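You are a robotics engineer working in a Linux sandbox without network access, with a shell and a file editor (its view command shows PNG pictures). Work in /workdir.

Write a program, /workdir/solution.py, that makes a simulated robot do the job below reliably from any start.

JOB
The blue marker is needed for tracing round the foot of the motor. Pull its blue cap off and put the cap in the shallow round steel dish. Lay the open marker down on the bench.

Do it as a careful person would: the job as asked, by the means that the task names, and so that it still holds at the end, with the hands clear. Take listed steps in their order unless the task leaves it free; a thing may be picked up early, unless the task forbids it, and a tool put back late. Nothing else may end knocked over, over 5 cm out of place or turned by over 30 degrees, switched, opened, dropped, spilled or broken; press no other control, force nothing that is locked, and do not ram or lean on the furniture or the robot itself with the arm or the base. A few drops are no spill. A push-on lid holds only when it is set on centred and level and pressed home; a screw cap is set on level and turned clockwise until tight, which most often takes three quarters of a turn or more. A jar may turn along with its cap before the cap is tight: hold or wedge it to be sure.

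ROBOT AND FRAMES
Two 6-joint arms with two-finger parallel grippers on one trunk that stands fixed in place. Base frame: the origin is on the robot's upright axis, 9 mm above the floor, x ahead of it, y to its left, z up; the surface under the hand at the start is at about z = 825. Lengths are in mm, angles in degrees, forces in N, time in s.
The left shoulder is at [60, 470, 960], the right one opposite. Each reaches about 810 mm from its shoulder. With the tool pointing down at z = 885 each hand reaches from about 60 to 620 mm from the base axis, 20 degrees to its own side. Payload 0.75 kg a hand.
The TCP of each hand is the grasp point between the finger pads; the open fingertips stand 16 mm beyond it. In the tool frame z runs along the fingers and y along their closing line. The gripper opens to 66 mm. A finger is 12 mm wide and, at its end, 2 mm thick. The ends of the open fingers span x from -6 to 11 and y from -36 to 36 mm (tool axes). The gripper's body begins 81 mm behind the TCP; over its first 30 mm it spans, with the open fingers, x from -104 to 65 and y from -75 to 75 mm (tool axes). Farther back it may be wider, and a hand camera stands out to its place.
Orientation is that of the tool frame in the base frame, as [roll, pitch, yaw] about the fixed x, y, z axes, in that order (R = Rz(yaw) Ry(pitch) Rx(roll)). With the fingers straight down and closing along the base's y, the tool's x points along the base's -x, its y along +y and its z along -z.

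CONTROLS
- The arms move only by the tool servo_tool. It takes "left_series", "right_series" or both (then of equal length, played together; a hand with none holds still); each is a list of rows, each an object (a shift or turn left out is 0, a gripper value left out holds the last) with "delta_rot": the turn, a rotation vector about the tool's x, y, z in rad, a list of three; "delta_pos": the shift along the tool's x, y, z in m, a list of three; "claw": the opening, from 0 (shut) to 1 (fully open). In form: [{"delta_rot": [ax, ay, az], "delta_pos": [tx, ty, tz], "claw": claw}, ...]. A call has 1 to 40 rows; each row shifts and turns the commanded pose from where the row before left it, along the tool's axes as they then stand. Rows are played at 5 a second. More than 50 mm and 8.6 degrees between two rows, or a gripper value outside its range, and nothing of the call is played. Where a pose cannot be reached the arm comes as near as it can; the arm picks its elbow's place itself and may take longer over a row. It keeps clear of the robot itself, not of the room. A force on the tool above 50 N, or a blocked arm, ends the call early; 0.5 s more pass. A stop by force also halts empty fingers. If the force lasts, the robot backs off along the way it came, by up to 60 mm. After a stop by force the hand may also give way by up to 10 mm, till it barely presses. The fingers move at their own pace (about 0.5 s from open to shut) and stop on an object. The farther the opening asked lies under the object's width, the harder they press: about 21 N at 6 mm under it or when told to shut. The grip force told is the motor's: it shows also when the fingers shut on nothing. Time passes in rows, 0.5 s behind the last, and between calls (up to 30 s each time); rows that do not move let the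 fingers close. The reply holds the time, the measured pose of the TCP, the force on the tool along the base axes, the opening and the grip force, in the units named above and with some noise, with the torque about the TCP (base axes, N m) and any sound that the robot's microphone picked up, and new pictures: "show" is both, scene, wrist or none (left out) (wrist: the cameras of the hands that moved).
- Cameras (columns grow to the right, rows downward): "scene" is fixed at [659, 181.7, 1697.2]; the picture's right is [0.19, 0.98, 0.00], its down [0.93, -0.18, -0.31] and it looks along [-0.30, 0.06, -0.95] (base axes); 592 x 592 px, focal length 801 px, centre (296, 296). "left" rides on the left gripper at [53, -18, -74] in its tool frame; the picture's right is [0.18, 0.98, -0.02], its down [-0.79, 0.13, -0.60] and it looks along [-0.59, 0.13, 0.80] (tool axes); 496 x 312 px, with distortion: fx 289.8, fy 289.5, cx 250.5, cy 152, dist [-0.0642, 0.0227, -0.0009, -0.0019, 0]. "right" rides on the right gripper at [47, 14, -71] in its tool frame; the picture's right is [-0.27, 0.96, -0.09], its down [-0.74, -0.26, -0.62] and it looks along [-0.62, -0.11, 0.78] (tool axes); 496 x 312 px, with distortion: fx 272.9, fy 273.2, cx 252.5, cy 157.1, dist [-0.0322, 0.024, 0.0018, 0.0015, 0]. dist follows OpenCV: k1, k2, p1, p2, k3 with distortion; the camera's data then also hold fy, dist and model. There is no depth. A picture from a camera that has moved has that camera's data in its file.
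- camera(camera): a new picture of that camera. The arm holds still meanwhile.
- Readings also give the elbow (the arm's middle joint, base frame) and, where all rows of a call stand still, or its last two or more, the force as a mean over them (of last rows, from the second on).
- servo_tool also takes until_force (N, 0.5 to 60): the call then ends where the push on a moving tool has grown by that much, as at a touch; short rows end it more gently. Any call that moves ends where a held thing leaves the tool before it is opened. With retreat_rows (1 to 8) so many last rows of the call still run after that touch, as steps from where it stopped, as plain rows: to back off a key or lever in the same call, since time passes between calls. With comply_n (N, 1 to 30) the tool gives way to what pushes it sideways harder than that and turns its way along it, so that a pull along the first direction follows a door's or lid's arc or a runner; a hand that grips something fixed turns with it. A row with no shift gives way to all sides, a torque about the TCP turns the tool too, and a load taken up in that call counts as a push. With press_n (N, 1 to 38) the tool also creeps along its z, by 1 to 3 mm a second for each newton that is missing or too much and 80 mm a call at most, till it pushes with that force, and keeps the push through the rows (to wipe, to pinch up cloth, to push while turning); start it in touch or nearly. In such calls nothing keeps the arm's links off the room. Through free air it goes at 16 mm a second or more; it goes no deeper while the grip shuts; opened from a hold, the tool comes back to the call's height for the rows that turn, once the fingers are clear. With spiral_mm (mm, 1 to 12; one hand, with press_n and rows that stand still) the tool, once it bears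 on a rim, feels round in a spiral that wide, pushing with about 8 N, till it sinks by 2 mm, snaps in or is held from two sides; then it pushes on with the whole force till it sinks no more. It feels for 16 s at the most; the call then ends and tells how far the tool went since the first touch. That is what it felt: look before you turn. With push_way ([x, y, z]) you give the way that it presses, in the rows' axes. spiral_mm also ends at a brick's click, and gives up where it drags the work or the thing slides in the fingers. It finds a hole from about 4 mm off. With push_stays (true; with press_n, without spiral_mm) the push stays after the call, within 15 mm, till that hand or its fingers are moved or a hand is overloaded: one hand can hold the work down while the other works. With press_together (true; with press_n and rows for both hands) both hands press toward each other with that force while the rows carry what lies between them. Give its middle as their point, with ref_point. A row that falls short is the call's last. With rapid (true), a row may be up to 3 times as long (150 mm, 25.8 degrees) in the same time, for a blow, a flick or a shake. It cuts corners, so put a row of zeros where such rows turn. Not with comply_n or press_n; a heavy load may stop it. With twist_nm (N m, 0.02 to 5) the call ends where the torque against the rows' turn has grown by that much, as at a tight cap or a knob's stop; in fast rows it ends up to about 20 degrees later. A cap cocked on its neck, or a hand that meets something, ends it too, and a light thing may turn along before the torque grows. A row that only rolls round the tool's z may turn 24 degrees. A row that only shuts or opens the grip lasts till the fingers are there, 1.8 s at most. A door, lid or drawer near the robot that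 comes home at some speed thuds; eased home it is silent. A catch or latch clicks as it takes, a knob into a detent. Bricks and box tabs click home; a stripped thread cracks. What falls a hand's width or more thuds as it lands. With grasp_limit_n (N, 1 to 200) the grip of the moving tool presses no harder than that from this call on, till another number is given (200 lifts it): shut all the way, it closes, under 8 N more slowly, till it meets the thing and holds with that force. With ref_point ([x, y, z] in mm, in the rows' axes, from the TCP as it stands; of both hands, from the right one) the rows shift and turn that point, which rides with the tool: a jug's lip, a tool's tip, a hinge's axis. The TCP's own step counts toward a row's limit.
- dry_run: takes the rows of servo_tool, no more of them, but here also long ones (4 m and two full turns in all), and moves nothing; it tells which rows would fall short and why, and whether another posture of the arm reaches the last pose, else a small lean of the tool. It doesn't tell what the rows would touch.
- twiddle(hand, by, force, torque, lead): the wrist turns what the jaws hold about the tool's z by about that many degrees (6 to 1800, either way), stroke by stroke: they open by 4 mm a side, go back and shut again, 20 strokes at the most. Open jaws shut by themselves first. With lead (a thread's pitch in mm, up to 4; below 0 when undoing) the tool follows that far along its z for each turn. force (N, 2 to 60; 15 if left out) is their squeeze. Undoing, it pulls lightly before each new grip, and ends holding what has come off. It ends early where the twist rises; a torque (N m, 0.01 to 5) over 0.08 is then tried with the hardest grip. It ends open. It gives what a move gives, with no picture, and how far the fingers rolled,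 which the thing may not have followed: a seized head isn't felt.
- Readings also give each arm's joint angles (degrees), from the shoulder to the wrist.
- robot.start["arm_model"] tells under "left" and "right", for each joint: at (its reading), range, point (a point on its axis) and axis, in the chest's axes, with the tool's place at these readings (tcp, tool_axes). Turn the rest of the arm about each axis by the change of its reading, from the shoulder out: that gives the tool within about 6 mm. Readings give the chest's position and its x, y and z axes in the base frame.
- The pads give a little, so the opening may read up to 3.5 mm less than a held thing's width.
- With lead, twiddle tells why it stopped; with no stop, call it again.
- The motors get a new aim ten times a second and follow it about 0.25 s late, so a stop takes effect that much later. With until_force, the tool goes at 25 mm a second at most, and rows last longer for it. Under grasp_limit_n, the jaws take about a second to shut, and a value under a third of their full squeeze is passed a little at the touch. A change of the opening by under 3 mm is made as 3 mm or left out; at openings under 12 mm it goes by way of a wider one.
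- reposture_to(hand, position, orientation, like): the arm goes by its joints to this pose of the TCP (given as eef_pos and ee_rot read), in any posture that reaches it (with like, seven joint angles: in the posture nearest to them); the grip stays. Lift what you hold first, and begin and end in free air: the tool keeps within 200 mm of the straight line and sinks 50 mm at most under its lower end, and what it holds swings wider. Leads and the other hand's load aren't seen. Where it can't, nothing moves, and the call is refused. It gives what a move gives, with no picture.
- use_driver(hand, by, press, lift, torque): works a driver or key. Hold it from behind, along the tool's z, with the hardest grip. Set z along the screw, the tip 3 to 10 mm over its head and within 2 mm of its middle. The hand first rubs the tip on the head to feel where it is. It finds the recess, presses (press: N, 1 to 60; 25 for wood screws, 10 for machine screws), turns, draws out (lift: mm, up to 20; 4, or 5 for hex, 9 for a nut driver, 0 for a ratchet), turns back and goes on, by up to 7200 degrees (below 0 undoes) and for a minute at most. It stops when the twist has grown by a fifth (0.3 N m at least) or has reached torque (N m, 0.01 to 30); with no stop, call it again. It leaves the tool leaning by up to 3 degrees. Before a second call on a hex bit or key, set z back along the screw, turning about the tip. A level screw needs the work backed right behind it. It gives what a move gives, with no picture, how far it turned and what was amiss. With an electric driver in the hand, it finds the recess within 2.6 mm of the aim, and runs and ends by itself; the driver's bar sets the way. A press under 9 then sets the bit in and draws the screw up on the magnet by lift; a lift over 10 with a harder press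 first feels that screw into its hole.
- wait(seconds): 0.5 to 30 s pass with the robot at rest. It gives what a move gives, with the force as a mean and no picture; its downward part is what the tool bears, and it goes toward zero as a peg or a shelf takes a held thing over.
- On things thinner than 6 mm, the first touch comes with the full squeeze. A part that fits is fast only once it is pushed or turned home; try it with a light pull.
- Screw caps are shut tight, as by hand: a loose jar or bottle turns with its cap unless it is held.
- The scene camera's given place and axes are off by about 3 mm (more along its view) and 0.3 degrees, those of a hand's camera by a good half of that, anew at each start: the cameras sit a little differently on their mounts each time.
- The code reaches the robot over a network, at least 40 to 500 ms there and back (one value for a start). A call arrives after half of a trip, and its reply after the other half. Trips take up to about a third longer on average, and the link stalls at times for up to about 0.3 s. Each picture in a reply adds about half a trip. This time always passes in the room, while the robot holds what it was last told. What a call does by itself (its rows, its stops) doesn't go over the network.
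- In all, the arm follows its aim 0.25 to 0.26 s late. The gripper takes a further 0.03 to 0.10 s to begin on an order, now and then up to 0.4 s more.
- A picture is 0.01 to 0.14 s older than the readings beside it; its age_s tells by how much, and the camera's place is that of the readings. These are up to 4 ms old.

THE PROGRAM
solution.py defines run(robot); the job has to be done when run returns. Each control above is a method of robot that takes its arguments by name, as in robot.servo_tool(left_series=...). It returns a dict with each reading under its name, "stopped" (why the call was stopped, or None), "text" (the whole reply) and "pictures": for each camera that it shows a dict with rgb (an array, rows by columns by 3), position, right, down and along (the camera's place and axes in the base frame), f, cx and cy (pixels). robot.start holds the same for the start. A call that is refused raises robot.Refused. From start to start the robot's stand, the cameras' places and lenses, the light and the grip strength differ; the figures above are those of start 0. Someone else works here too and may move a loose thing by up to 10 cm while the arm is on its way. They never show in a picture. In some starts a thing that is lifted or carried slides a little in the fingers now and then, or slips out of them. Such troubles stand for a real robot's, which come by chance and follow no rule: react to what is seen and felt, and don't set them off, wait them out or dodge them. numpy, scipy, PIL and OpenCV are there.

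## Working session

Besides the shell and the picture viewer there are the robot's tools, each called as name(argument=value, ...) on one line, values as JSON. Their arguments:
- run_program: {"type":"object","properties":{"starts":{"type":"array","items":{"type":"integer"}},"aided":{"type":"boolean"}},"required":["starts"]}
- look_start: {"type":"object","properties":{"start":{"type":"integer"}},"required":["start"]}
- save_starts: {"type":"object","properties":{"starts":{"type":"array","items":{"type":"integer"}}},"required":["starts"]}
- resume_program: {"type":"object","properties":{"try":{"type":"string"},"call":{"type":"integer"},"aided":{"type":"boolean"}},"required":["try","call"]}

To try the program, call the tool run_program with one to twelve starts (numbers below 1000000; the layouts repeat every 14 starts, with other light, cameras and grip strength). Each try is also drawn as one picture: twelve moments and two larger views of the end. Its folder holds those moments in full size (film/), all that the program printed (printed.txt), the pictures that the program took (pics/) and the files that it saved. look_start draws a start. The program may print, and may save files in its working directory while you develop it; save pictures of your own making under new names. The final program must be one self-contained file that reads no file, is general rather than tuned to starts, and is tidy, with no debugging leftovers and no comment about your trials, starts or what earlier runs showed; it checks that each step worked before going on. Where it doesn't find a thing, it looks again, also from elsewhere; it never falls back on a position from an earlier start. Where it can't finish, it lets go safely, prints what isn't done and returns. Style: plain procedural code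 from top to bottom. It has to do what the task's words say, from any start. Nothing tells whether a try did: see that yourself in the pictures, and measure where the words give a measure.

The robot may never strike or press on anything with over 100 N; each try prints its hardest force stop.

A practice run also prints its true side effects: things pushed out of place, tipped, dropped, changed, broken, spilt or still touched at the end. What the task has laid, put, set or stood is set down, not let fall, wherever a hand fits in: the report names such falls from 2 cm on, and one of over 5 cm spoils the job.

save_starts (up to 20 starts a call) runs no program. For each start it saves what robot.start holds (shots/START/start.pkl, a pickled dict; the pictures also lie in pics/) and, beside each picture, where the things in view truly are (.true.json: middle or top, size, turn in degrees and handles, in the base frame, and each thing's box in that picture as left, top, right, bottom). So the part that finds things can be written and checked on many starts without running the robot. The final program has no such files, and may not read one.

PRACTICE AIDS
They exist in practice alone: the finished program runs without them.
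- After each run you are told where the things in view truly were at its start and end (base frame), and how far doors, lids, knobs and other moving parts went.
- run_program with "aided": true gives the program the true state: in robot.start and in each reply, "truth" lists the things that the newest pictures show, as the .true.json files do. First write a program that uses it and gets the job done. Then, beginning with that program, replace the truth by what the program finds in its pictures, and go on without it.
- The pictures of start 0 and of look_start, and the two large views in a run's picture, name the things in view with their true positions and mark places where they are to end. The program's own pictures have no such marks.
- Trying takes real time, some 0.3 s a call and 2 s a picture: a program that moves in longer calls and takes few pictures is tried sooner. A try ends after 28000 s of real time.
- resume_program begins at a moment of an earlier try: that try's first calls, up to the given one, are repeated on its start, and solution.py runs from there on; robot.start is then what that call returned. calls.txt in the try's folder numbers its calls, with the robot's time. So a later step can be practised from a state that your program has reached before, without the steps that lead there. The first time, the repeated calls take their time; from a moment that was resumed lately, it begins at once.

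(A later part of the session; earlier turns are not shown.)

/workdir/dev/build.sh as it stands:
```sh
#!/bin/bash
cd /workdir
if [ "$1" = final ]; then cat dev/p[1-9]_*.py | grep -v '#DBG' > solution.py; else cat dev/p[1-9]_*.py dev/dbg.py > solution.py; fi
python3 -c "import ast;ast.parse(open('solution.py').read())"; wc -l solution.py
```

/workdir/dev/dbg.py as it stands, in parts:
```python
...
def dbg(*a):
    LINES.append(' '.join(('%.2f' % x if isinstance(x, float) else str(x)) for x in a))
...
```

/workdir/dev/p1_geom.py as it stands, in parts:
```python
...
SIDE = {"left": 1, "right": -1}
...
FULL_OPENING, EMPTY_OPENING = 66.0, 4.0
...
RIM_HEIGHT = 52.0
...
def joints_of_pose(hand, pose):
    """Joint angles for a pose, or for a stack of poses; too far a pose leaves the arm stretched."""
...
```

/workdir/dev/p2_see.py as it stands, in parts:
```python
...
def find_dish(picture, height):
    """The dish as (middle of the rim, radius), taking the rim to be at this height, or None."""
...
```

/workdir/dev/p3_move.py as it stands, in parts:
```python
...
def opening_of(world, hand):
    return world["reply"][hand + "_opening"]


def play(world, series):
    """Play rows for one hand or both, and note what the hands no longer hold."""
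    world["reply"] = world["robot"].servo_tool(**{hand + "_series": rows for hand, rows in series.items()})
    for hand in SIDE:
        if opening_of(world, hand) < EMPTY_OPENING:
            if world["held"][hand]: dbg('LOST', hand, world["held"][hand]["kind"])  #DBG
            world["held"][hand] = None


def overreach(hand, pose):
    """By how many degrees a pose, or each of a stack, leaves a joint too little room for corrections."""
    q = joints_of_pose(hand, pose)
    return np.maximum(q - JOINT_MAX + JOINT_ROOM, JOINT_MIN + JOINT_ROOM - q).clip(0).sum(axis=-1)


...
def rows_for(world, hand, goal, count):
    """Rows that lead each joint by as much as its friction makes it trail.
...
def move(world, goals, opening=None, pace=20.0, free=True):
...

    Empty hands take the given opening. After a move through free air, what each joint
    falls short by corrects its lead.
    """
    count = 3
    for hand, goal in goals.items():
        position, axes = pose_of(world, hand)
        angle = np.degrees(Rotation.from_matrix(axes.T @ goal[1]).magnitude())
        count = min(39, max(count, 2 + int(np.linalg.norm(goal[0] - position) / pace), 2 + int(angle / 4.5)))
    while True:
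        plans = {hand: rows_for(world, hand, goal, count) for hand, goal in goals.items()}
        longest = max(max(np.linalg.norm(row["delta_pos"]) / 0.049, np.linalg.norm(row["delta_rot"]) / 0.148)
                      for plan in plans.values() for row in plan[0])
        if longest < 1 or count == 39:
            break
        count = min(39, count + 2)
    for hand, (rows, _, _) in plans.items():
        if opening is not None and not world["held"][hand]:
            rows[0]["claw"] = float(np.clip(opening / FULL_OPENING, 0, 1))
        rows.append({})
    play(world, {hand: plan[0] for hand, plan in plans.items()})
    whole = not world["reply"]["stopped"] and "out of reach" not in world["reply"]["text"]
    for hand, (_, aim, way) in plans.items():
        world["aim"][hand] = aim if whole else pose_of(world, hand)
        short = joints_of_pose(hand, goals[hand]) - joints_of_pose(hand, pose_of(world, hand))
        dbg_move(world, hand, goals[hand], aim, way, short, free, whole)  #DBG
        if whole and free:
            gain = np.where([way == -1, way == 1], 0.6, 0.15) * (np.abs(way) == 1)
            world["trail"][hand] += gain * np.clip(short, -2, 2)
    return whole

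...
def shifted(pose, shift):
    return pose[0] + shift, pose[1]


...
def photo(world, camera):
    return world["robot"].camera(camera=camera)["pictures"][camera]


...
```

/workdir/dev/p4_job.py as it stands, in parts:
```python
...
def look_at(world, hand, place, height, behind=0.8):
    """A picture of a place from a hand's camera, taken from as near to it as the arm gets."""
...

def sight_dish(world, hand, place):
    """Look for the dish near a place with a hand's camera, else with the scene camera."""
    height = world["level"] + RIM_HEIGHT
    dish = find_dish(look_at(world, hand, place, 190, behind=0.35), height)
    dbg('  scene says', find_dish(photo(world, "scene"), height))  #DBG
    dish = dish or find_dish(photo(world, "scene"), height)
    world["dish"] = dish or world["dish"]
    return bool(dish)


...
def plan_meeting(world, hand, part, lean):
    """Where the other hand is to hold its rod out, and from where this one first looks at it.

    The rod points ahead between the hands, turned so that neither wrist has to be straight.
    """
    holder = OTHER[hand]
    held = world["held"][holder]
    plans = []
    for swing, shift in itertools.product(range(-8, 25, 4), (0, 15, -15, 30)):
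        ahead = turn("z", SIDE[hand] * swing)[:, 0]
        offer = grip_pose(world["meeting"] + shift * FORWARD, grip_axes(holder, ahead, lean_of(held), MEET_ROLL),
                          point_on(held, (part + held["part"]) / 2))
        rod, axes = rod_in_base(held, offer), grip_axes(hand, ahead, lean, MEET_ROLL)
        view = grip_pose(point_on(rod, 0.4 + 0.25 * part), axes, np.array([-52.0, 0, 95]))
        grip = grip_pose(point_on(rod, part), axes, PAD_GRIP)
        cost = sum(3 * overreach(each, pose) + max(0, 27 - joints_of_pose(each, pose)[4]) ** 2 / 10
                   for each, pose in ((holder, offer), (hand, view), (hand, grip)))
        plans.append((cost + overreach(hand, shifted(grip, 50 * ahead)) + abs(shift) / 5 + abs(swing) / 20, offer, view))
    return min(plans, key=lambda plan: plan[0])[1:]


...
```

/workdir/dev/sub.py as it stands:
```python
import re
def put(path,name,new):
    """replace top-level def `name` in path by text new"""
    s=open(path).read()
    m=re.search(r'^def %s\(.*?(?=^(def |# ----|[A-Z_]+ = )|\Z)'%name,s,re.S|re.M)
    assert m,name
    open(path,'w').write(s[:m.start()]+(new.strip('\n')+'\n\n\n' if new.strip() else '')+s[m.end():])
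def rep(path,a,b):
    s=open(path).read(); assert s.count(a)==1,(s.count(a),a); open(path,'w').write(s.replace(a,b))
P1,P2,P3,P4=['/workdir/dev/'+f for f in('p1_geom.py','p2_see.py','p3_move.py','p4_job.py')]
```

```bash
cd /workdir/dev && python3 - <<'E'
from sub import *
put(P3,'play','''
def play(world, series):
    """Play rows for one hand or both, and note what the hands no longer hold. False if cut short."""
    for first in range(0, max(map(len, series.values())), 40):
        reply = world["reply"] = world["robot"].servo_tool(
            **{hand + "_series": rows[first:first + 40] for hand, rows in series.items()})
        for hand in SIDE:
            if opening_of(world, hand) < EMPTY_OPENING:
                if world["held"][hand]: dbg('LOST', hand, world["held"][hand]["kind"])  #DBG
                world["held"][hand] = None
        if reply["stopped"] or "out of reach" in reply["text"]:
            return False
    return True
''')
rep(P3,'''        count = min(39, max(count, 2 + int(np.linalg.norm(goal[0] - position) / pace), 2 + int(angle / 4.5)))
    while True:
        plans = {hand: rows_for(world, hand, goal, count) for hand, goal in goals.items()}
        longest = max(max(np.linalg.norm(row["delta_pos"]) / 0.049, np.linalg.norm(row["delta_rot"]) / 0.148)
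                      for plan in plans.values() for row in plan[0])
        if longest < 1 or count == 39:
            break
        count = min(39, count + 2)
''','''        count = max(count, 2 + int(np.linalg.norm(goal[0] - position) / pace), 2 + int(angle / 4.5))
    for count in range(count, count + 90, 3):
        plans = {hand: rows_for(world, hand, goal, count) for hand, goal in goals.items()}
        if all(np.linalg.norm(row["delta_pos"]) < 0.049 and np.linalg.norm(row["delta_rot"]) < 0.148
               for plan in plans.values() for row in plan[0]):
            break
''')
rep(P3,'''    play(world, {hand: plan[0] for hand, plan in plans.items()})
    whole = not world["reply"]["stopped"] and "out of reach" not in world["reply"]["text"]
''','''    whole = play(world, {hand: plan[0] for hand, plan in plans.items()})
''')
rep(P4,'''        cost = sum(3 * overreach(each, pose) + max(0, 27 - joints_of_pose(each, pose)[4]) ** 2 / 10
                   for each, pose in ((holder, offer), (hand, view), (hand, grip)))
        plans.append((cost + overreach(hand, shifted(grip, 50 * ahead)) + abs(shift) / 5 + abs(swing) / 20, offer, view))
''','''        cost = overreach(hand, shifted(grip, 50 * ahead)) + abs(shift) / 5 + abs(swing) / 20
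        for each, pose in ((holder, offer), (hand, view), (hand, grip)):
            twist, bend = joints_of_pose(each, pose)[3:5]
            cost += 3 * overreach(each, pose) + max(0, 27 - bend) ** 2 / 10 + (SIDE[each] * twist / 30 + 3) ** 2
        plans.append((cost, offer, view))
''')
rep(P4,'turned so that neither wrist has to be straight.','turned so that no wrist is straight or twisted far.')
put(P4,'sight_dish','''
def sight_dish(world, hand, place):
    """With a hand brought up to a place, look for the dish by the scene camera, else by the hand's."""
    height = world["level"] + RIM_HEIGHT
    picture = look_at(world, hand, place, 190, behind=0.35)
    dish = find_dish(photo(world, "scene"), height) or find_dish(picture, height)
    world["dish"] = dish or world["dish"]
    return bool(dish)
''')
E
cd .. && bash dev/build.sh
```

```text
932 solution.py
```

run_program(starts=[5,9,10,11,12,13], aided=true)

```text
start 5: the program ran to its end; ended at 142 s after 76 calls; force stops 0; side effects: none; picture: runs/012_start5/film.png
truly, at the start (base frame, mm): blue marker middle [624.0, -44.0, 791.0], turned 95.0 degrees; steel parts dish middle [427.0, -36.0, 819.0], turned -107.0 degrees; thin drill bit middle [626.0, 208.0, 802.0], turned 84.0 degrees; yellow pliers middle [619.0, 28.0, 790.0], turned -156.0 degrees; wide-head screw middle [619.0, 242.0, 804.0], turned 137.0 degrees; pliers handle middle [613.0, 3.0, 790.0], turned to 0.0 degrees (shut 0.0, open 32.0); measuring jug middle [590.0, -324.0, 848.0], turned 164.0 degrees; short screw middle [636.0, 340.0, 803.0], turned -53.0 degrees; slim screw middle [686.0, 245.0, 803.0], turned -170.0 degrees; spray can cap middle [726.0, 21.0, 893.0], turned -166.0 degrees; marker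 cap middle [672.0, -40.0, 791.0], turned 95.0 degrees; cutting oil can middle [726.0, 21.0, 836.0], turned -166.0 degrees
truly, at the end (base frame, mm): blue marker middle [618.0, -46.0, 792.0], turned 105.0 degrees; measuring jug middle [590.0, -324.0, 848.0], turned 164.0 degrees; marker cap middle [423.0, -37.0, 821.0], turned 138.0 degrees; steel parts dish middle [427.0, -36.0, 819.0], turned -107.0 degrees
truly, parts that move: pliers handle turns from 0 (shut) to 32 (open) degrees: 0 at the start, 0 to 0 on the way, 0 at the end; spray button slides from 0 (shut) to 3 (open) mm: -0 at the start, -0 to -0 on the way, -0 at the end; drill trigger slides from 0 (shut) to 8 (open) mm: -0 at the start, -0 to -0 on the way, -0 at the end; drill chuck turns from 0 (shut) to 1440 (open) degrees: 1172.4 at the start, 1172.4 to 1172.4 on the way, 1172.4 at the end; drill battery release key turns from 0 (shut) to 12 (open) degrees: -0 at the start, -0 to -0 on the way, -0 at the end; drill torque collar turns from 0 (shut) to 300 (open) degrees: 120 at the start, 120 to 120 on the way, 120 at the end; black turntable top turns from 0 (shut) to 360 (open) degrees: -0 at the start, -0 to -0 on the way, -0 at the end
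Done.

start 9: the program ran to its end; ended at 129 s after 78 calls; force stops 0; side effects: none; picture: runs/012_start9/film.png
truly, at the start (base frame, mm): blue marker middle [752.0, -392.0, 896.0], turned 100.0 degrees; motor cord middle [737.0, 412.0, 915.0]; steel parts dish middle [539.0, -397.0, 928.0], turned -101.0 degrees
truly, at the end (base frame, mm): blue marker middle [750.0, -385.0, 895.0], turned 100.0 degrees; marker cap middle [524.0, -406.0, 930.0], turned 103.0 degrees; steel parts dish middle [536.0, -391.0, 928.0], turned -101.0 degrees
truly, parts that move: pliers handle turns from 0 (shut) to 32 (open) degrees: 0 at the start, 0 to 0 on the way, 0 at the end; spray button slides from 0 (shut) to 3 (open) mm: -0 at the start, -0 to -0 on the way, -0 at the end; drill trigger slides from 0 (shut) to 8 (open) mm: -0 at the start, -0 to -0 on the way, -0 at the end; drill torque collar turns from 0 (shut) to 300 (open) degrees: 120 at the start, 120 to 120 on the way, 120 at the end; drill chuck turns from 0 (shut) to 1440 (open) degrees: 1172.4 at the start, 1172.4 to 1172.4 on the way, 1172.4 at the end; motor fan turns from 0 (shut) to 360 (open) degrees: 0 at the start, 0 to 0 on the way, 0 at the end; black turntable top turns from 0 (shut) to 360 (open) degrees: -0 at the start, -0 to -0 on the way, -0 at the end
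Done.

start 10: the program ran to its end; ended at 128 s after 77 calls; force stops 0; side effects: none; picture: runs/012_start10/film.png
truly, at the start (base frame, mm): blue marker middle [593.0, 26.0, 799.0], turned 101.0 degrees; steel parts dish middle [397.0, 12.0, 829.0], turned -74.0 degrees; thin drill bit middle [566.0, 279.0, 810.0], turned 91.0 degrees; wide-head screw middle [555.0, 312.0, 812.0], turned 143.0 degrees; measuring jug middle [613.0, -249.0, 859.0], turned 124.0 degrees; yellow pliers middle [579.0, 97.0, 798.0], turned -149.0 degrees; pliers handle middle [576.0, 71.0, 799.0], turned to 0.0 degrees (shut 0.0, open 32.0); slim screw middle [622.0, 323.0, 811.0], turned -163.0 degrees; spray can cap middle [697.0, 82.0, 902.0], turned -161.0 degrees; spray button middle [697.0, 82.0, 908.0], slid to -0.0 (shut 0.0, open 3.0); drill battery middle [701.0, 217.0, 844.0], turned -142.0 degrees; marker cap middle [640.0, 35.0, 799.0], turned 101.0 degrees; cutting oil can middle [697.0, 82.0, 845.0], turned -161.0 degrees
truly, at the end (base frame, mm): blue marker middle [589.0, 20.0, 799.0], turned -81.0 degrees; thin drill bit middle [566.0, 279.0, 810.0], turned 91.0 degrees; measuring jug middle [613.0, -249.0, 859.0], turned 124.0 degrees; marker cap middle [388.0, 18.0, 830.0], turned 35.0 degrees; steel parts dish middle [400.0, 17.0, 829.0], turned -74.0 degrees
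truly, parts that move: pliers handle turns from 0 (shut) to 32 (open) degrees: 0 at the start, 0 to 0 on the way, 0 at the end; spray button slides from 0 (shut) to 3 (open) mm: -0 at the start, -0 to -0 on the way, -0 at the end; drill trigger slides from 0 (shut) to 8 (open) mm: -0 at the start, -0 to -0 on the way, -0 at the end; drill chuck turns from 0 (shut) to 1440 (open) degrees: 1172.4 at the start, 1172.4 to 1172.4 on the way, 1172.4 at the end; drill battery release key turns from 0 (shut) to 12 (open) degrees: -0 at the start, -0 to -0 on the way, -0 at the end; drill torque collar turns from 0 (shut) to 300 (open) degrees: 120 at the start, 120 to 120 on the way, 120 at the end
Done.

start 11: the program ran to its end; ended at 147 s after 81 calls; force stops 0; side effects: none; picture: runs/012_start11/film.png
truly, at the start (base frame, mm): blue marker middle [634.0, 186.0, 911.0], turned 99.0 degrees; steel parts dish middle [407.0, 202.0, 943.0], turned -104.0 degrees; yellow pliers middle [622.0, 266.0, 910.0], turned -151.0 degrees; pliers handle middle [617.0, 238.0, 910.0], turned to 0.0 degrees (shut 0.0, open 32.0); thin drill bit middle [613.0, 470.0, 924.0], turned 89.0 degrees; spray can cap middle [729.0, 259.0, 1027.0], turned -156.0 degrees; spray button middle [729.0, 259.0, 1033.0], slid to -0.0 (shut 0.0, open 3.0); marker cap middle [688.0, 194.0, 912.0], turned 99.0 degrees; cutting oil can middle [729.0, 259.0, 963.0], turned -156.0 degrees; slim screw middle [678.0, 519.0, 924.0], turned -165.0 degrees; drill battery middle [762.0, 397.0, 962.0], turned -144.0 degrees; short screw middle [613.0, 621.0, 925.0], turned -48.0 degrees
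truly, at the end (base frame, mm): blue marker middle [628.0, 177.0, 911.0], turned 101.0 degrees; marker cap middle [403.0, 199.0, 945.0], turned 52.0 degrees; steel parts dish middle [407.0, 202.0, 943.0], turned -104.0 degrees; yellow pliers middle [622.0, 266.0, 910.0], turned -151.0 degrees; pliers handle middle [617.0, 238.0, 910.0], turned to 0.0 degrees (shut 0.0, open 32.0)
truly, parts that move: pliers handle turns from 0 (shut) to 32 (open) degrees: 0 at the start, 0 to 0 on the way, 0 at the end; spray button slides from 0 (shut) to 3 (open) mm: -0 at the start, -0 to -0 on the way, -0 at the end; drill torque collar turns from 0 (shut) to 300 (open) degrees: 120 at the start, 120 to 120 on the way, 120 at the end; drill chuck turns from 0 (shut) to 1440 (open) degrees: 1172.4 at the start, 1172.4 to 1172.4 on the way, 1172.4 at the end; vice jaw slides from 0 (shut) to 85 (open) mm: -0 at the start, -0 to -0 on the way, -0 at the end
Done.

start 12: the program ran to its end; ended at 154 s after 81 calls; force stops 0; side effects: none; picture: runs/012_start12/film.png
truly, at the start (base frame, mm): blue marker middle [616.0, 41.0, 790.0], turned 105.0 degrees; steel parts dish middle [423.0, 15.0, 819.0], turned -82.0 degrees; yellow pliers middle [598.0, 109.0, 789.0], turned -145.0 degrees; pliers handle middle [597.0, 85.0, 789.0], turned to 0.0 degrees (shut 0.0, open 32.0); thin drill bit middle [572.0, 288.0, 801.0], turned 95.0 degrees; wide-head screw middle [559.0, 320.0, 803.0], turned 147.0 degrees; spray can cap middle [712.0, 102.0, 892.0], turned -148.0 degrees; spray button middle [712.0, 102.0, 897.0], slid to -0.0 (shut 0.0, open 3.0); marker cap middle [663.0, 53.0, 790.0], turned 105.0 degrees; slim screw middle [625.0, 336.0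, 801.0], turned -159.0 degrees
truly, at the end (base frame, mm): blue marker middle [619.0, 40.0, 790.0], turned 98.0 degrees
truly, parts that move: pliers handle turns from 0 (shut) to 32 (open) degrees: 0 at the start, 0 to 0 on the way, 0 at the end; spray button slides from 0 (shut) to 3 (open) mm: -0 at the start, -0 to -0 on the way, -0 at the end; drill trigger slides from 0 (shut) to 8 (open) mm: -0 at the start, -0 to -0 on the way, -0 at the end; drill torque collar turns from 0 (shut) to 300 (open) degrees: 120 at the start, 120 to 120 on the way, 120 at the end; drill chuck turns from 0 (shut) to 1440 (open) degrees: 1172.4 at the start, 1172.4 to 1172.4 on the way, 1172.4 at the end
Done.

start 13: the program ran to its end; ended at 180 s after 96 calls; force stops 1, the hardest at 50 N; side effects: pliers was pushed out of place; picture: runs/012_start13/film.png
truly, at the start (base frame, mm): blue marker middle [600.0, 54.0, 804.0], turned 105.0 degrees; steel parts dish middle [406.0, 20.0, 832.0], turned -80.0 degrees; yellow pliers middle [582.0, 124.0, 803.0], turned -145.0 degrees; thin drill bit middle [557.0, 301.0, 815.0], turned 95.0 degrees; wide-head screw middle [544.0, 334.0, 816.0], turned 147.0 degrees; pliers handle middle [581.0, 98.0, 803.0], turned to 0.0 degrees (shut 0.0, open 32.0); spray can cap middle [669.0, 124.0, 905.0], turned -164.0 degrees; spray button middle [669.0, 124.0, 911.0], slid to -0.0 (shut 0.0, open 3.0); cutting oil can middle [669.0, 124.0, 849.0], turned -164.0 degrees; slim screw middle [609.0, 349.0, 815.0], turned -159.0 degrees; marker cap middle [647.0, 66.0, 804.0], turned 105.0 degrees; drill battery middle [694.0, 250.0, 848.0], turned -138.0 degrees
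truly, at the end (base frame, mm): blue marker middle [595.0, 62.0, 804.0], turned 82.0 degrees; wide-head screw middle [544.0, 334.0, 816.0], turned 147.0 degrees; thin drill bit middle [557.0, 301.0, 815.0], turned 95.0 degrees; marker cap middle [406.0, 25.0, 833.0], turned 38.0 degrees; measuring jug middle [659.0, -265.0, 865.0], turned 153.0 degrees; steel parts dish middle [406.0, 20.0, 832.0], turned -80.0 degrees; yellow pliers middle [582.0, 141.0, 803.0], turned -178.0 degrees
truly, parts that move: pliers handle turns from 0 (shut) to 32 (open) degrees: 0 at the start, 0 to 0 on the way, 0 at the end; spray button slides from 0 (shut) to 3 (open) mm: -0 at the start, -0 to -0 on the way, -0 at the end; drill trigger slides from 0 (shut) to 7 (open) mm: -0 at the start, -0 to -0 on the way, -0 at the end; drill torque collar turns from 0 (shut) to 300 (open) degrees: 120 at the start, 120 to 120 on the way, 120 at the end; drill chuck turns from 0 (shut) to 1440 (open) degrees: 1172.4 at the start, 1172.4 to 1172.4 on the way, 1172.4 at the end; drill battery release key turns from 0 (shut) to 12 (open) degrees: -0 at the start, -0 to -0 on the way, -0 at the end
Done.
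```

```bash
cd /workdir && ls runs | tail -20 && cat dev/p1_geom.py dev/p2_see.py
```

```text
004_start4
005_start5
007_start2
008_start2
009_start2
010_start2
010_start4
010_start8
011_start0
011_start1
011_start3
011_start5
011_start6
011_start7
012_start10
012_start11
012_start12
012_start13
012_start5
012_start9
"""Uncap the blue marker, put the cap in the steel dish, lay the marker on the bench.

Lengths are in mm and angles in degrees. A pose is (position, 3x3 axes). A "rod" is the
marker or a part of it: a dict with its kind, the place of the marker's rear end, the unit
axis from there toward the cap, and the length of the whole capped marker.
"""
import itertools

import cv2
import numpy as np
from scipy.optimize import least_squares
from scipy.spatial.transform import Rotation

SIDE = {"left": 1, "right": -1}
OTHER = {"left": "right", "right": "left"}
FORWARD, UP = np.array([1.0, 0.0, 0.0]), np.array([0.0, 0.0, 1.0])

# The arm: link lengths, the bend of the upper arm, and the joint ranges that are used.
UPPER_ARM, FOREARM, HAND, BEND = 305.85, 300.0, 200.0, 11.227
JOINT_MIN = np.array([-150.0, -80.0, 20.0, -165.0, 8.0, -168.0])
JOINT_MAX = np.array([150.0, 69.0, 165.0, 165.0, 122.0, 168.0])
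JOINT_ROOM = np.array([5.0, 3.5, 16.0, 8.0, 8.0, 8.0])
# What the joints are first taken to trail their commands by, turning down and turning up.
FIRST_TRAIL = np.array([[-0.2, 0.0, -1.1, -0.4, -0.3, -0.3], [0.2, 0.3, 0.1, 0.4, 0.3, 0.3]])

# The hand: where a rod's axis lies in a grip off the bench and in one in the air, and
# balls (x, y, z, radius) round the parts that stand out, all in the tool's axes.
FULL_OPENING, EMPTY_OPENING = 66.0, 4.0
TIP_GRIP, PAD_GRIP = np.array([3.5, 0.0, 9.0]), np.array([2.5, 0.0, 5.0])
HAND_BALLS = np.array([[x, y, -83, 18] for x in (-12, 12) for y in (-62, -30, 0, 30, 62)]
                      + [[x, y, -50, 13] for x in (-18, 22) for y in (-28, 28)] + [[-85, 0, -115, 32]], float)
MEET_ROLL = 66.0

# Outlines as (place along the axis, radius), in parts of the capped marker's length.
OUTLINE = {
    "marker": np.array([[0.0, 0.059], [0.01, 0.064], [0.72, 0.066], [0.99, 0.060], [1.0, 0.054]]),
    "barrel": np.array([[0.0, 0.059], [0.01, 0.064], [0.68, 0.064], [0.92, 0.014]]),
    "cap": np.array([[0.706, 0.067], [0.99, 0.060], [1.0, 0.054]]),
}
LABEL = (0.13, 0.67)
REAR_PART, MIDDLE_PART, CAP_PART = 0.12, 0.53, 0.87
USUAL_LENGTH = 130.0
RIM_HEIGHT = 52.0
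ATTEMPTS = 14


# ---------------------------------------------------------------- geometry

def unit(v):
    return v / np.linalg.norm(v, axis=-1, keepdims=True)


def turn(axes, angles):
    return Rotation.from_euler(axes, angles, degrees=True).as_matrix()


def heading(v):
    return np.degrees(np.arctan2(v[1], v[0]))


def axes_along(v):
    """Axes with x along v and y level."""
    return turn("ZY", [heading(v), -np.degrees(np.arctan2(v[2], np.hypot(v[0], v[1])))])


def shoulder(hand):
    return np.array([60.0, 470.0 * SIDE[hand], 960.0])


def pose_of_joints(hand, q):
    forearm = turn("ZY", [q[0], q[1] + q[2]])
    tool = forearm @ turn("ZYZ", q[3:])
    elbow = shoulder(hand) + UPPER_ARM * turn("ZY", [q[0], q[1] + BEND])[:, 2]
    return elbow + FOREARM * forearm[:, 2] + HAND * tool[:, 2], tool


def joints_of_pose(hand, pose):
    """Joint angles for a pose, or for a stack of poses; too far a pose leaves the arm stretched."""
    x, y, z = (pose[0] - HAND * pose[1][..., 2] - shoulder(hand)).T
    cosine = (x * x + y * y + z * z - UPPER_ARM ** 2 - FOREARM ** 2) / (2 * UPPER_ARM * FOREARM)
    fold = np.arccos(np.clip(cosine, -1, 1))
    upper = np.arctan2(np.hypot(x, y), z) - np.arctan2(FOREARM * np.sin(fold), UPPER_ARM + FOREARM * np.cos(fold))
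    waist = np.arctan2(y, x)
    m = turn("ZY", np.degrees([waist, upper + fold]).T).swapaxes(-1, -2) @ pose[1]
    return np.degrees([waist, upper, fold, np.arctan2(m[..., 1, 2], m[..., 0, 2]), np.arccos(m[..., 2, 2].clip(-1, 1)),
                       np.arctan2(m[..., 2, 1], -m[..., 2, 0])]).T + [0, -BEND, BEND, 0, 0, 0]


def point_on(rod, part):
    return rod["rear"] + part * rod["length"] * rod["axis"]


def middle_part(kind):
    return OUTLINE[kind][[0, -1], 0].mean()


def middle(rod):
    return point_on(rod, middle_part(rod["kind"]))


def make_rod(kind, centre, axis, length):
    return {"kind": kind, "rear": centre - middle_part(kind) * length * axis, "axis": axis, "length": length}


def rod_in_tool(rod, pose):
    return dict(rod, rear=(rod["rear"] - pose[0]) @ pose[1], axis=rod["axis"] @ pose[1])


def rod_in_base(rod, pose):
    return dict(rod, rear=pose[0] + pose[1] @ rod["rear"], axis=pose[1] @ rod["axis"])


def rod_surface(rod):
    across = axes_along(rod["axis"])[:, 1:]
    angles = np.linspace(0, 2 * np.pi, 28, endpoint=False)
    ring = np.c_[np.cos(angles), np.sin(angles)] @ across.T * rod["length"]
    return np.vstack([point_on(rod, part) + radius * ring for part, radius in OUTLINE[rod["kind"]]])


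# ---------------------------------------------------------------- pictures

def lens(picture):
    matrix = np.array([[picture["f"], 0, picture["cx"] - 0.5],
                       [0, picture.get("fy", picture["f"]), picture["cy"] - 0.5], [0, 0, 1.0]])
    axes = np.array([picture["right"], picture["down"], picture["along"]], float)
    return matrix, np.array(picture.get("dist", np.zeros(5)), float), axes


def project(picture, points):
    matrix, (k1, k2, p1, p2, _), axes = lens(picture)
    local = (np.reshape(points, (-1, 3)) - picture["position"]) @ axes.T
    x, y = (local[:, :2] / np.maximum(local[:, 2:], 3.0)).T
    r = np.minimum(x * x + y * y, 1.5)
    scale = 1 + k1 * r + k2 * r * r + 2 * p1 * y + 2 * p2 * x
    return np.c_[x * scale + p2 * r, y * scale + p1 * r] * matrix[[0, 1], [0, 1]] + matrix[:2, 2]


def on_level(picture, pixels, height):
    """Where the rays through these pixels meet a level plane."""
    matrix, dist, axes = lens(picture)
    flat = cv2.undistortPoints(np.array(pixels, float).reshape(-1, 1, 2), matrix, dist).reshape(-1, 2)
    rays = np.c_[flat, np.ones(len(flat))] @ axes
    return picture["position"] + rays * (height - picture["position"][2]) / np.minimum(rays[:, 2:], -0.05)


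def sample(image, pixels):
    grid = np.asarray(pixels, np.float32)
    return cv2.remap(image, grid[..., 0], grid[..., 1], cv2.INTER_LINEAR, borderMode=cv2.BORDER_REPLICATE)


def outside_by(pixels, corners):
    """How far pixels lie outside the convex hull of the corners; negative inside."""
    hull = corners[cv2.convexHull(corners.astype(np.float32), returnPoints=False).ravel()]
    edges = np.roll(hull, -1, axis=0) - hull
    normals = unit(np.c_[edges[:, 1], -edges[:, 0]] + 1e-12)
    return (pixels @ normals.T - (hull * normals).sum(axis=1)).max(axis=1)


def balanced(picture):
    """The picture, smoothed a little and with its colour cast taken out."""
    rgb = cv2.GaussianBlur(picture["rgb"].astype(np.float32), (0, 0), 0.7)
    some = rgb[::4, ::4].reshape(-1, 3)
    greyish = some[(some.min(axis=1) > np.maximum(12, 0.5 * some.max(axis=1))) & (some.max(axis=1) < 250)]
    if len(greyish) < 200:
        return rgb
    return rgb / np.median(greyish / greyish.mean(axis=1, keepdims=True), axis=0)


def blue_blobs(picture):
    """The strongly blue patches, largest first, each as (outline pixels, area)."""
    red, green, blue = cv2.split(cv2.resize(balanced(picture), None, fx=2, fy=2))
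    excess = blue - 0.3 * red - 0.7 * green
    strong = excess > np.maximum(25, 0.3 * (blue + 10))
    reach = cv2.getStructuringElement(cv2.MORPH_ELLIPSE, (13, 13))
    inside = excess > np.maximum(0.36 * cv2.dilate(excess, reach) + 0.64 * cv2.erode(excess, reach).clip(-40, 10), 10)
    _, labels, stats, _ = cv2.connectedComponentsWithStats(cv2.dilate(strong.astype(np.uint8), reach))
    blobs = []
    for label in 1 + np.argsort(-stats[1:, cv2.CC_STAT_AREA])[:8]:
        near = labels == label
        mask = (near & inside).astype(np.uint8)
        if np.percentile(excess[near & strong], 70) > 35 and mask.sum() > 100:
            contours = cv2.findContours(mask, cv2.RETR_EXTERNAL, cv2.CHAIN_APPROX_NONE)[0]
            longest = max(map(len, contours))
            outline = np.vstack([contour[:, 0] for contour in contours if len(contour) > 0.2 * longest])
            blobs.append((outline / 2.0 - 0.25, mask.sum() / 4.0))
    return blobs


def free_edge(picture, outline, covers):
    """The pixels of an outline that belong to the thing's own edge."""
    width = min(cv2.minAreaRect(outline.astype(np.float32))[1])
    keep = outside_by(outline, outline) > -max(1.0, 0.1 * width)
    keep &= (outline > 2).all(axis=1) & (outline < np.array(picture["rgb"].shape[1::-1]) - 3).all(axis=1)
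    for cover in covers:
        keep &= outside_by(outline, project(picture, cover)) > 0
    edge = outline[keep]
    return edge[::len(edge) // 250 + 1]


def fit_rod(picture, edge, guess, shift, swing, dip):
    """Fit a rod's silhouette to edge pixels, given how far the guess may be off.

    Beside the pale label the blue may end short of the silhouette, which counts for little.
    Returns the rod and the share of the edge that it explains.
    """
    start, axes = middle(guess), axes_along(guess["axis"])
    spread = np.r_[np.broadcast_to(shift, 3), swing, dip]
    grain = 0.5 + 0.3 * picture["f"] / np.linalg.norm(start - picture["position"])
    parts = np.linspace(*OUTLINE[guess["kind"]][[0, -1], 0], 40)

    def moved(v):
        v = v * spread
        return make_rod(guess["kind"], start + axes @ v[:3], axes @ turn("ZY", v[3:])[:, 0], guess["length"])

    def misfit(v, labelled):
        error = outside_by(edge, project(picture, rod_surface(moved(v)))) / grain
        return np.where(labelled & (error < -0.5), -0.5 + 0.05 * (error + 0.5), error)

    def residuals(v, softness, labelled):
        error = misfit(v, labelled)
        return np.r_[softness * np.sign(error) * np.sqrt(np.log1p((error / softness) ** 2) * 30 / len(edge)), v]

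    v, labelled = np.zeros(5), False
    for softness in (30.0, 4.0, 1.5):
        v = least_squares(residuals, v, args=(softness, labelled), max_nfev=25, ftol=1e-4).x
        spine = project(picture, point_on(moved(v), parts[:, None]))
        beside = parts[np.linalg.norm(edge[:, None] - spine, axis=2).argmin(axis=1)]
        labelled = (beside > LABEL[0]) & (beside < LABEL[1])
    return moved(v), np.mean(np.abs(misfit(v, labelled)) < 2)


def lettering_bias(picture, rod):
    """Positive where the white print lies on the rear half of the rod, as it should."""
    sideways = unit(np.cross(rod["axis"], middle(rod) - picture["position"])) * rod["length"]
    parts = np.linspace(0.2, 0.38, 24)
    pale = picture["rgb"][..., 1].astype(np.float32)
    means = []
    for stretch in (parts, 1 - parts):
        points = [point_on(rod, part) + off * sideways for part in stretch for off in np.linspace(-0.045, 0.045, 9)]
        means.append(sample(pale, project(picture, points)[None]).mean())
    return (means[0] - means[1]) / (means[0] + means[1] + 1)


def lying_rods(picture, kind, height, covers=()):
    """Blue things of this kind's shape, best first, placed as if their axes lay at this height."""
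    found = []
    span = np.ptp(OUTLINE[kind][:, 0])
    blobs = blue_blobs(picture)[:4]
    for group in itertools.chain(*(itertools.combinations(blobs, n) for n in (1, 2, 3))):
        outline, area = np.vstack([blob[0] for blob in group]), sum(blob[1] for blob in group)
        edge = free_edge(picture, outline, covers)
        points = on_level(picture, outline, height)
        centre = points.mean(axis=0)
        axis = np.linalg.svd(points - centre, full_matrices=False)[2][0]
        along = (points - centre) @ axis
        length = np.ptp(along) / span
        if len(edge) < 20 or not 0.55 < length / USUAL_LENGTH < 1.9:
            continue
        centre += axis * (along.min() + along.max()) / 2
        dip = 3.0 if covers else 0.3
        fits = [fit_rod(picture, edge, make_rod(kind, centre, way * axis, length), 60, 20, dip) for way in (1, -1)]
        rod, share = max(fits, key=lambda fit: lettering_bias(picture, fit[0]) if kind == "marker" else fit[1])
        filled = area / cv2.contourArea(cv2.convexHull(project(picture, rod_surface(rod)).astype(np.float32)))
        if share > 0.6 and filled > 0.4:
            scale = (height - picture["position"][2]) / (middle(rod) - picture["position"])[2]
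            found.append((share * area, rescaled(picture, rod, scale)))
            found[-1][1]["dbg"] = np.round([share, filled], 2).tolist()  #DBG
    return [rod for _, rod in sorted(found, key=lambda item: -item[0])]


def rescaled(picture, rod, scale):
    """The rod that looks the same in the picture at another size and distance."""
    eye = picture["position"]
    return dict(rod, rear=eye + (rod["rear"] - eye) * scale, length=rod["length"] * scale)


def length_from_two_views(far, far_rod, near, near_rod):
    """The length at which two cameras' sightings of a rod meet, and by how much they still miss."""
    a, b = middle(far_rod) - far["position"], middle(near_rod) - near["position"]
    slope, gap = a / far_rod["length"] - b / near_rod["length"], near["position"] - far["position"]
    weighted = slope + 2.5 * (slope @ unit(b)) * unit(b)
    length = weighted @ gap / (weighted @ slope)
    return length, np.linalg.norm(slope * length - gap)


def find_dish(picture, height):
    """The dish as (middle of the rim, radius), taking the rim to be at this height, or None."""
    step, corner = 2.0, np.array([150.0, -800.0])
    grid = np.stack(np.meshgrid(np.arange(400), np.arange(800)), axis=-1) * step + corner
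    pixels = project(picture, np.dstack([grid, np.full(grid.shape[:2], height)])).reshape(grid.shape)
    plan = sample(balanced(picture), pixels).min(axis=2).clip(0, 255).astype(np.uint8)
    circles = cv2.HoughCircles(cv2.GaussianBlur(plan, (0, 0), 1.0), cv2.HOUGH_GRADIENT, 1, 6,
                               param1=80, param2=14, minRadius=25, maxRadius=52)
    if circles is None:
        return None
    plan = plan.astype(np.float32)
    angles = np.linspace(0, 2 * np.pi, 60, endpoint=False)
    spokes = np.c_[np.cos(angles), np.sin(angles)]
    radii = np.arange(22.0, 56.0, 0.5)
    best, dish = 0.08, None
    for circle, nudge in itertools.product(circles[0][:12], itertools.product(range(-5, 6), repeat=2)):
        centre = circle[:2] + nudge
        rings = sample(plan, centre + radii[:, None, None] * spokes)
        contrast = np.clip((rings[:-5] - rings[5:]) / (rings[:-5] + rings[5:] + 20), -0.3, 0.3).mean(axis=1)
        inner = np.median(sample(plan, centre + np.arange(4, 22, 3)[:, None, None] * spokes))
        around = np.median(rings[5:], axis=1)
        score = contrast * np.clip((inner - around) / (inner + around + 20) / 0.35, 0, 1)
        k = score.argmax()
        if score[k] > best:
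            best, dish = score[k], (np.r_[centre * step + corner, height], (radii[k] + 1.25) * step)
    dbg('  dish', dish and dish[0], dish and float(dish[1]), float(best))  #DBG
    return dish
```

```bash
cd /workdir && cat dev/p3_move.py
```

```text
# ---------------------------------------------------------------- moving

def pose_of(world, hand):
    reply = world["reply"]
    return np.array(reply[hand + "_eef_pos"], float), turn("xyz", reply[hand + "_ee_rot"])


def opening_of(world, hand):
    return world["reply"][hand + "_opening"]


def play(world, series):
    """Play rows for one hand or both, and note what the hands no longer hold. False if cut short."""
    for first in range(0, max(map(len, series.values())), 40):
        reply = world["reply"] = world["robot"].servo_tool(
            **{hand + "_series": rows[first:first + 40] for hand, rows in series.items()})
        for hand in SIDE:
            if opening_of(world, hand) < EMPTY_OPENING:
                if world["held"][hand]: dbg('LOST', hand, world["held"][hand]["kind"])  #DBG
                world["held"][hand] = None
        if reply["stopped"] or "out of reach" in reply["text"]:
            return False
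    return True


def overreach(hand, pose):
    """By how many degrees a pose, or each of a stack, leaves a joint too little room for corrections."""
    q = joints_of_pose(hand, pose)
    return np.maximum(q - JOINT_MAX + JOINT_ROOM, JOINT_MIN + JOINT_ROOM - q).clip(0).sum(axis=-1)


def joint_path(hand, start, goal, shares):
    """Joint angles along the straight line, or joint by joint where the arm cannot follow it."""
    swing = Rotation.from_matrix(start[1].T @ goal[1]).as_rotvec()
    path = np.array([joints_of_pose(hand, (start[0] + share * (goal[0] - start[0]),
                                           start[1] @ Rotation.from_rotvec(share * swing).as_matrix()))
                     for share in shares])
    low, high = np.minimum(JOINT_MIN, path[[0, -1]].min(axis=0)), np.maximum(JOINT_MAX, path[[0, -1]].max(axis=0))
    if (path < low).any() or (path > high).any() or np.abs(np.diff(path, axis=0)).max() > 20:
        path = path[0] + np.outer(shares, path[-1] - path[0])
    return path


def friction_band(world, hand, q):
    """Middle and half width of what each joint trails its command by; the shoulder's grows with the reach."""
    falling, rising = world["trail"][hand].copy()
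    falling[1] -= 0.005 * np.sin(np.radians([q[1] + BEND, q[1] + q[2]])) @ [UPPER_ARM, FOREARM]
    return (rising + falling) / 2, np.maximum((rising - falling) / 2, 0.05)


def rows_for(world, hand, goal, count):
    """Rows that lead each joint by as much as its friction makes it trail.

    Returns the rows, the commanded pose they end at, and the way each joint last turns.
    """
    shares = np.r_[0, (1 - np.cos(np.linspace(0.3, np.pi, count + 1)[1:])) / 2]
    path = joint_path(hand, pose_of(world, hand), goal, shares)
    aim = world["aim"][hand]
    mean, half = friction_band(world, hand, path[0])
    lag = joints_of_pose(hand, aim) - path[0] - mean
    way = np.clip(lag / half, -1, 1)
    strain = lag - half * way
    rows = []
    for before, q, share in zip(path, path[1:], shares[1:]):
        mean, half = friction_band(world, hand, q)
        way = np.clip(way + (q - before) / 0.1, -1, 1)
        lead = mean + half * way + strain * (1 - share) ** 2
        ahead = pose_of_joints(hand, np.clip(q + lead, JOINT_MIN, JOINT_MAX))
        rows.append({"delta_pos": ((ahead[0] - aim[0]) @ aim[1] / 1000).tolist(),
                     "delta_rot": Rotation.from_matrix(aim[1].T @ ahead[1]).as_rotvec().tolist()})
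        aim = ahead
    return rows, aim, way


def move(world, goals, opening=None, pace=20.0, free=True):
    """Bring hands to poses, at about `pace` mm a row. Returns False if the call was cut short.

    Empty hands take the given opening. After a move through free air, what each joint
    falls short by corrects its lead.
    """
    count = 3
    for hand, goal in goals.items():
        position, axes = pose_of(world, hand)
        angle = np.degrees(Rotation.from_matrix(axes.T @ goal[1]).magnitude())
        count = max(count, 2 + int(np.linalg.norm(goal[0] - position) / pace), 2 + int(angle / 4.5))
    for count in range(count, count + 90, 3):
        plans = {hand: rows_for(world, hand, goal, count) for hand, goal in goals.items()}
        if all(np.linalg.norm(row["delta_pos"]) < 0.049 and np.linalg.norm(row["delta_rot"]) < 0.148
               for plan in plans.values() for row in plan[0]):
            break
    for hand, (rows, _, _) in plans.items():
        if opening is not None and not world["held"][hand]:
            rows[0]["claw"] = float(np.clip(opening / FULL_OPENING, 0, 1))
        rows.append({})
    whole = play(world, {hand: plan[0] for hand, plan in plans.items()})
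    for hand, (_, aim, way) in plans.items():
        world["aim"][hand] = aim if whole else pose_of(world, hand)
        short = joints_of_pose(hand, goals[hand]) - joints_of_pose(hand, pose_of(world, hand))
        dbg_move(world, hand, goals[hand], aim, way, short, free, whole)  #DBG
        if whole and free:
            gain = np.where([way == -1, way == 1], 0.6, 0.15) * (np.abs(way) == 1)
            world["trail"][hand] += gain * np.clip(short, -2, 2)
    return whole


def set_opening(world, hand, opening):
    play(world, {hand: [{"claw": float(np.clip(opening / FULL_OPENING, 0, 1))}, {}, {}]})
    dbg('opening', hand, opening, opening_of(world, hand), world['reply'][hand + '_gripper_force'], pose_of(world, hand)[0], world['reply']['stopped'])  #DBG


def shifted(pose, shift):
    return pose[0] + shift, pose[1]


def sink_to_touch(world, hand, pose, most):
    """Sink from this pose in small steps till the hand no longer follows."""
    step = 0.009 * np.linalg.norm((pose[0] - shoulder(hand))[:2])
    heights = []
    for depth in np.arange(0, most + 3 * step, step):
        if not move(world, {hand: shifted(pose, -depth * UP)}, pace=6, free=False):
            return False
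        heights.append(pose_of(world, hand)[0][2])
        if len(heights) > 2 and heights[-3] - heights[-1] < 0.8 * step and heights[-2] - heights[-1] < 0.5 * step:
            return True
    return False


def photo(world, camera):
    return world["robot"].camera(camera=camera)["pictures"][camera]


def finger_covers(world, hand):
    """Corner points of two bodies that enclose the fingers."""
    position, axes = pose_of(world, hand)
    inner = opening_of(world, hand) / 2 - 2.5
    corners = np.array([[x, inner + y, z] for z, xs, ys in ((19, (-5, 10), (0, 8)), (-48, (-28, 32), (0, 31)))
                        for x in xs for y in ys])
    return [position + corners * [1, side, 1] @ axes.T for side in (1, -1)]


def sight_rod(world, hand, guess, shift, swing):
    """The rod near the guess as this hand's camera sees it, in that arm's readings, or None."""
    picture = photo(world, hand)
    blobs, covers = blue_blobs(picture), finger_covers(world, hand)
    rod, share = guess, 0.0
    for slack in (2.5 * np.max(shift), 2.0):
        silhouette = project(picture, rod_surface(rod))
        slack *= picture["f"] / np.linalg.norm(middle(rod) - picture["position"])
        near = [outline for outline, _ in blobs if np.median(outside_by(outline, silhouette)) < slack]
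        edge = free_edge(picture, np.vstack(near), covers) if near else []
        if len(edge) < 30:
            dbg('sight none')  #DBG
            return None
        rod, share = fit_rod(picture, edge, guess, shift, swing, swing)
    dbg_fit(world, hand, picture, edge, guess, rod, share, covers, shift, swing)  #DBG
    return rod if share > 0.5 else None
```

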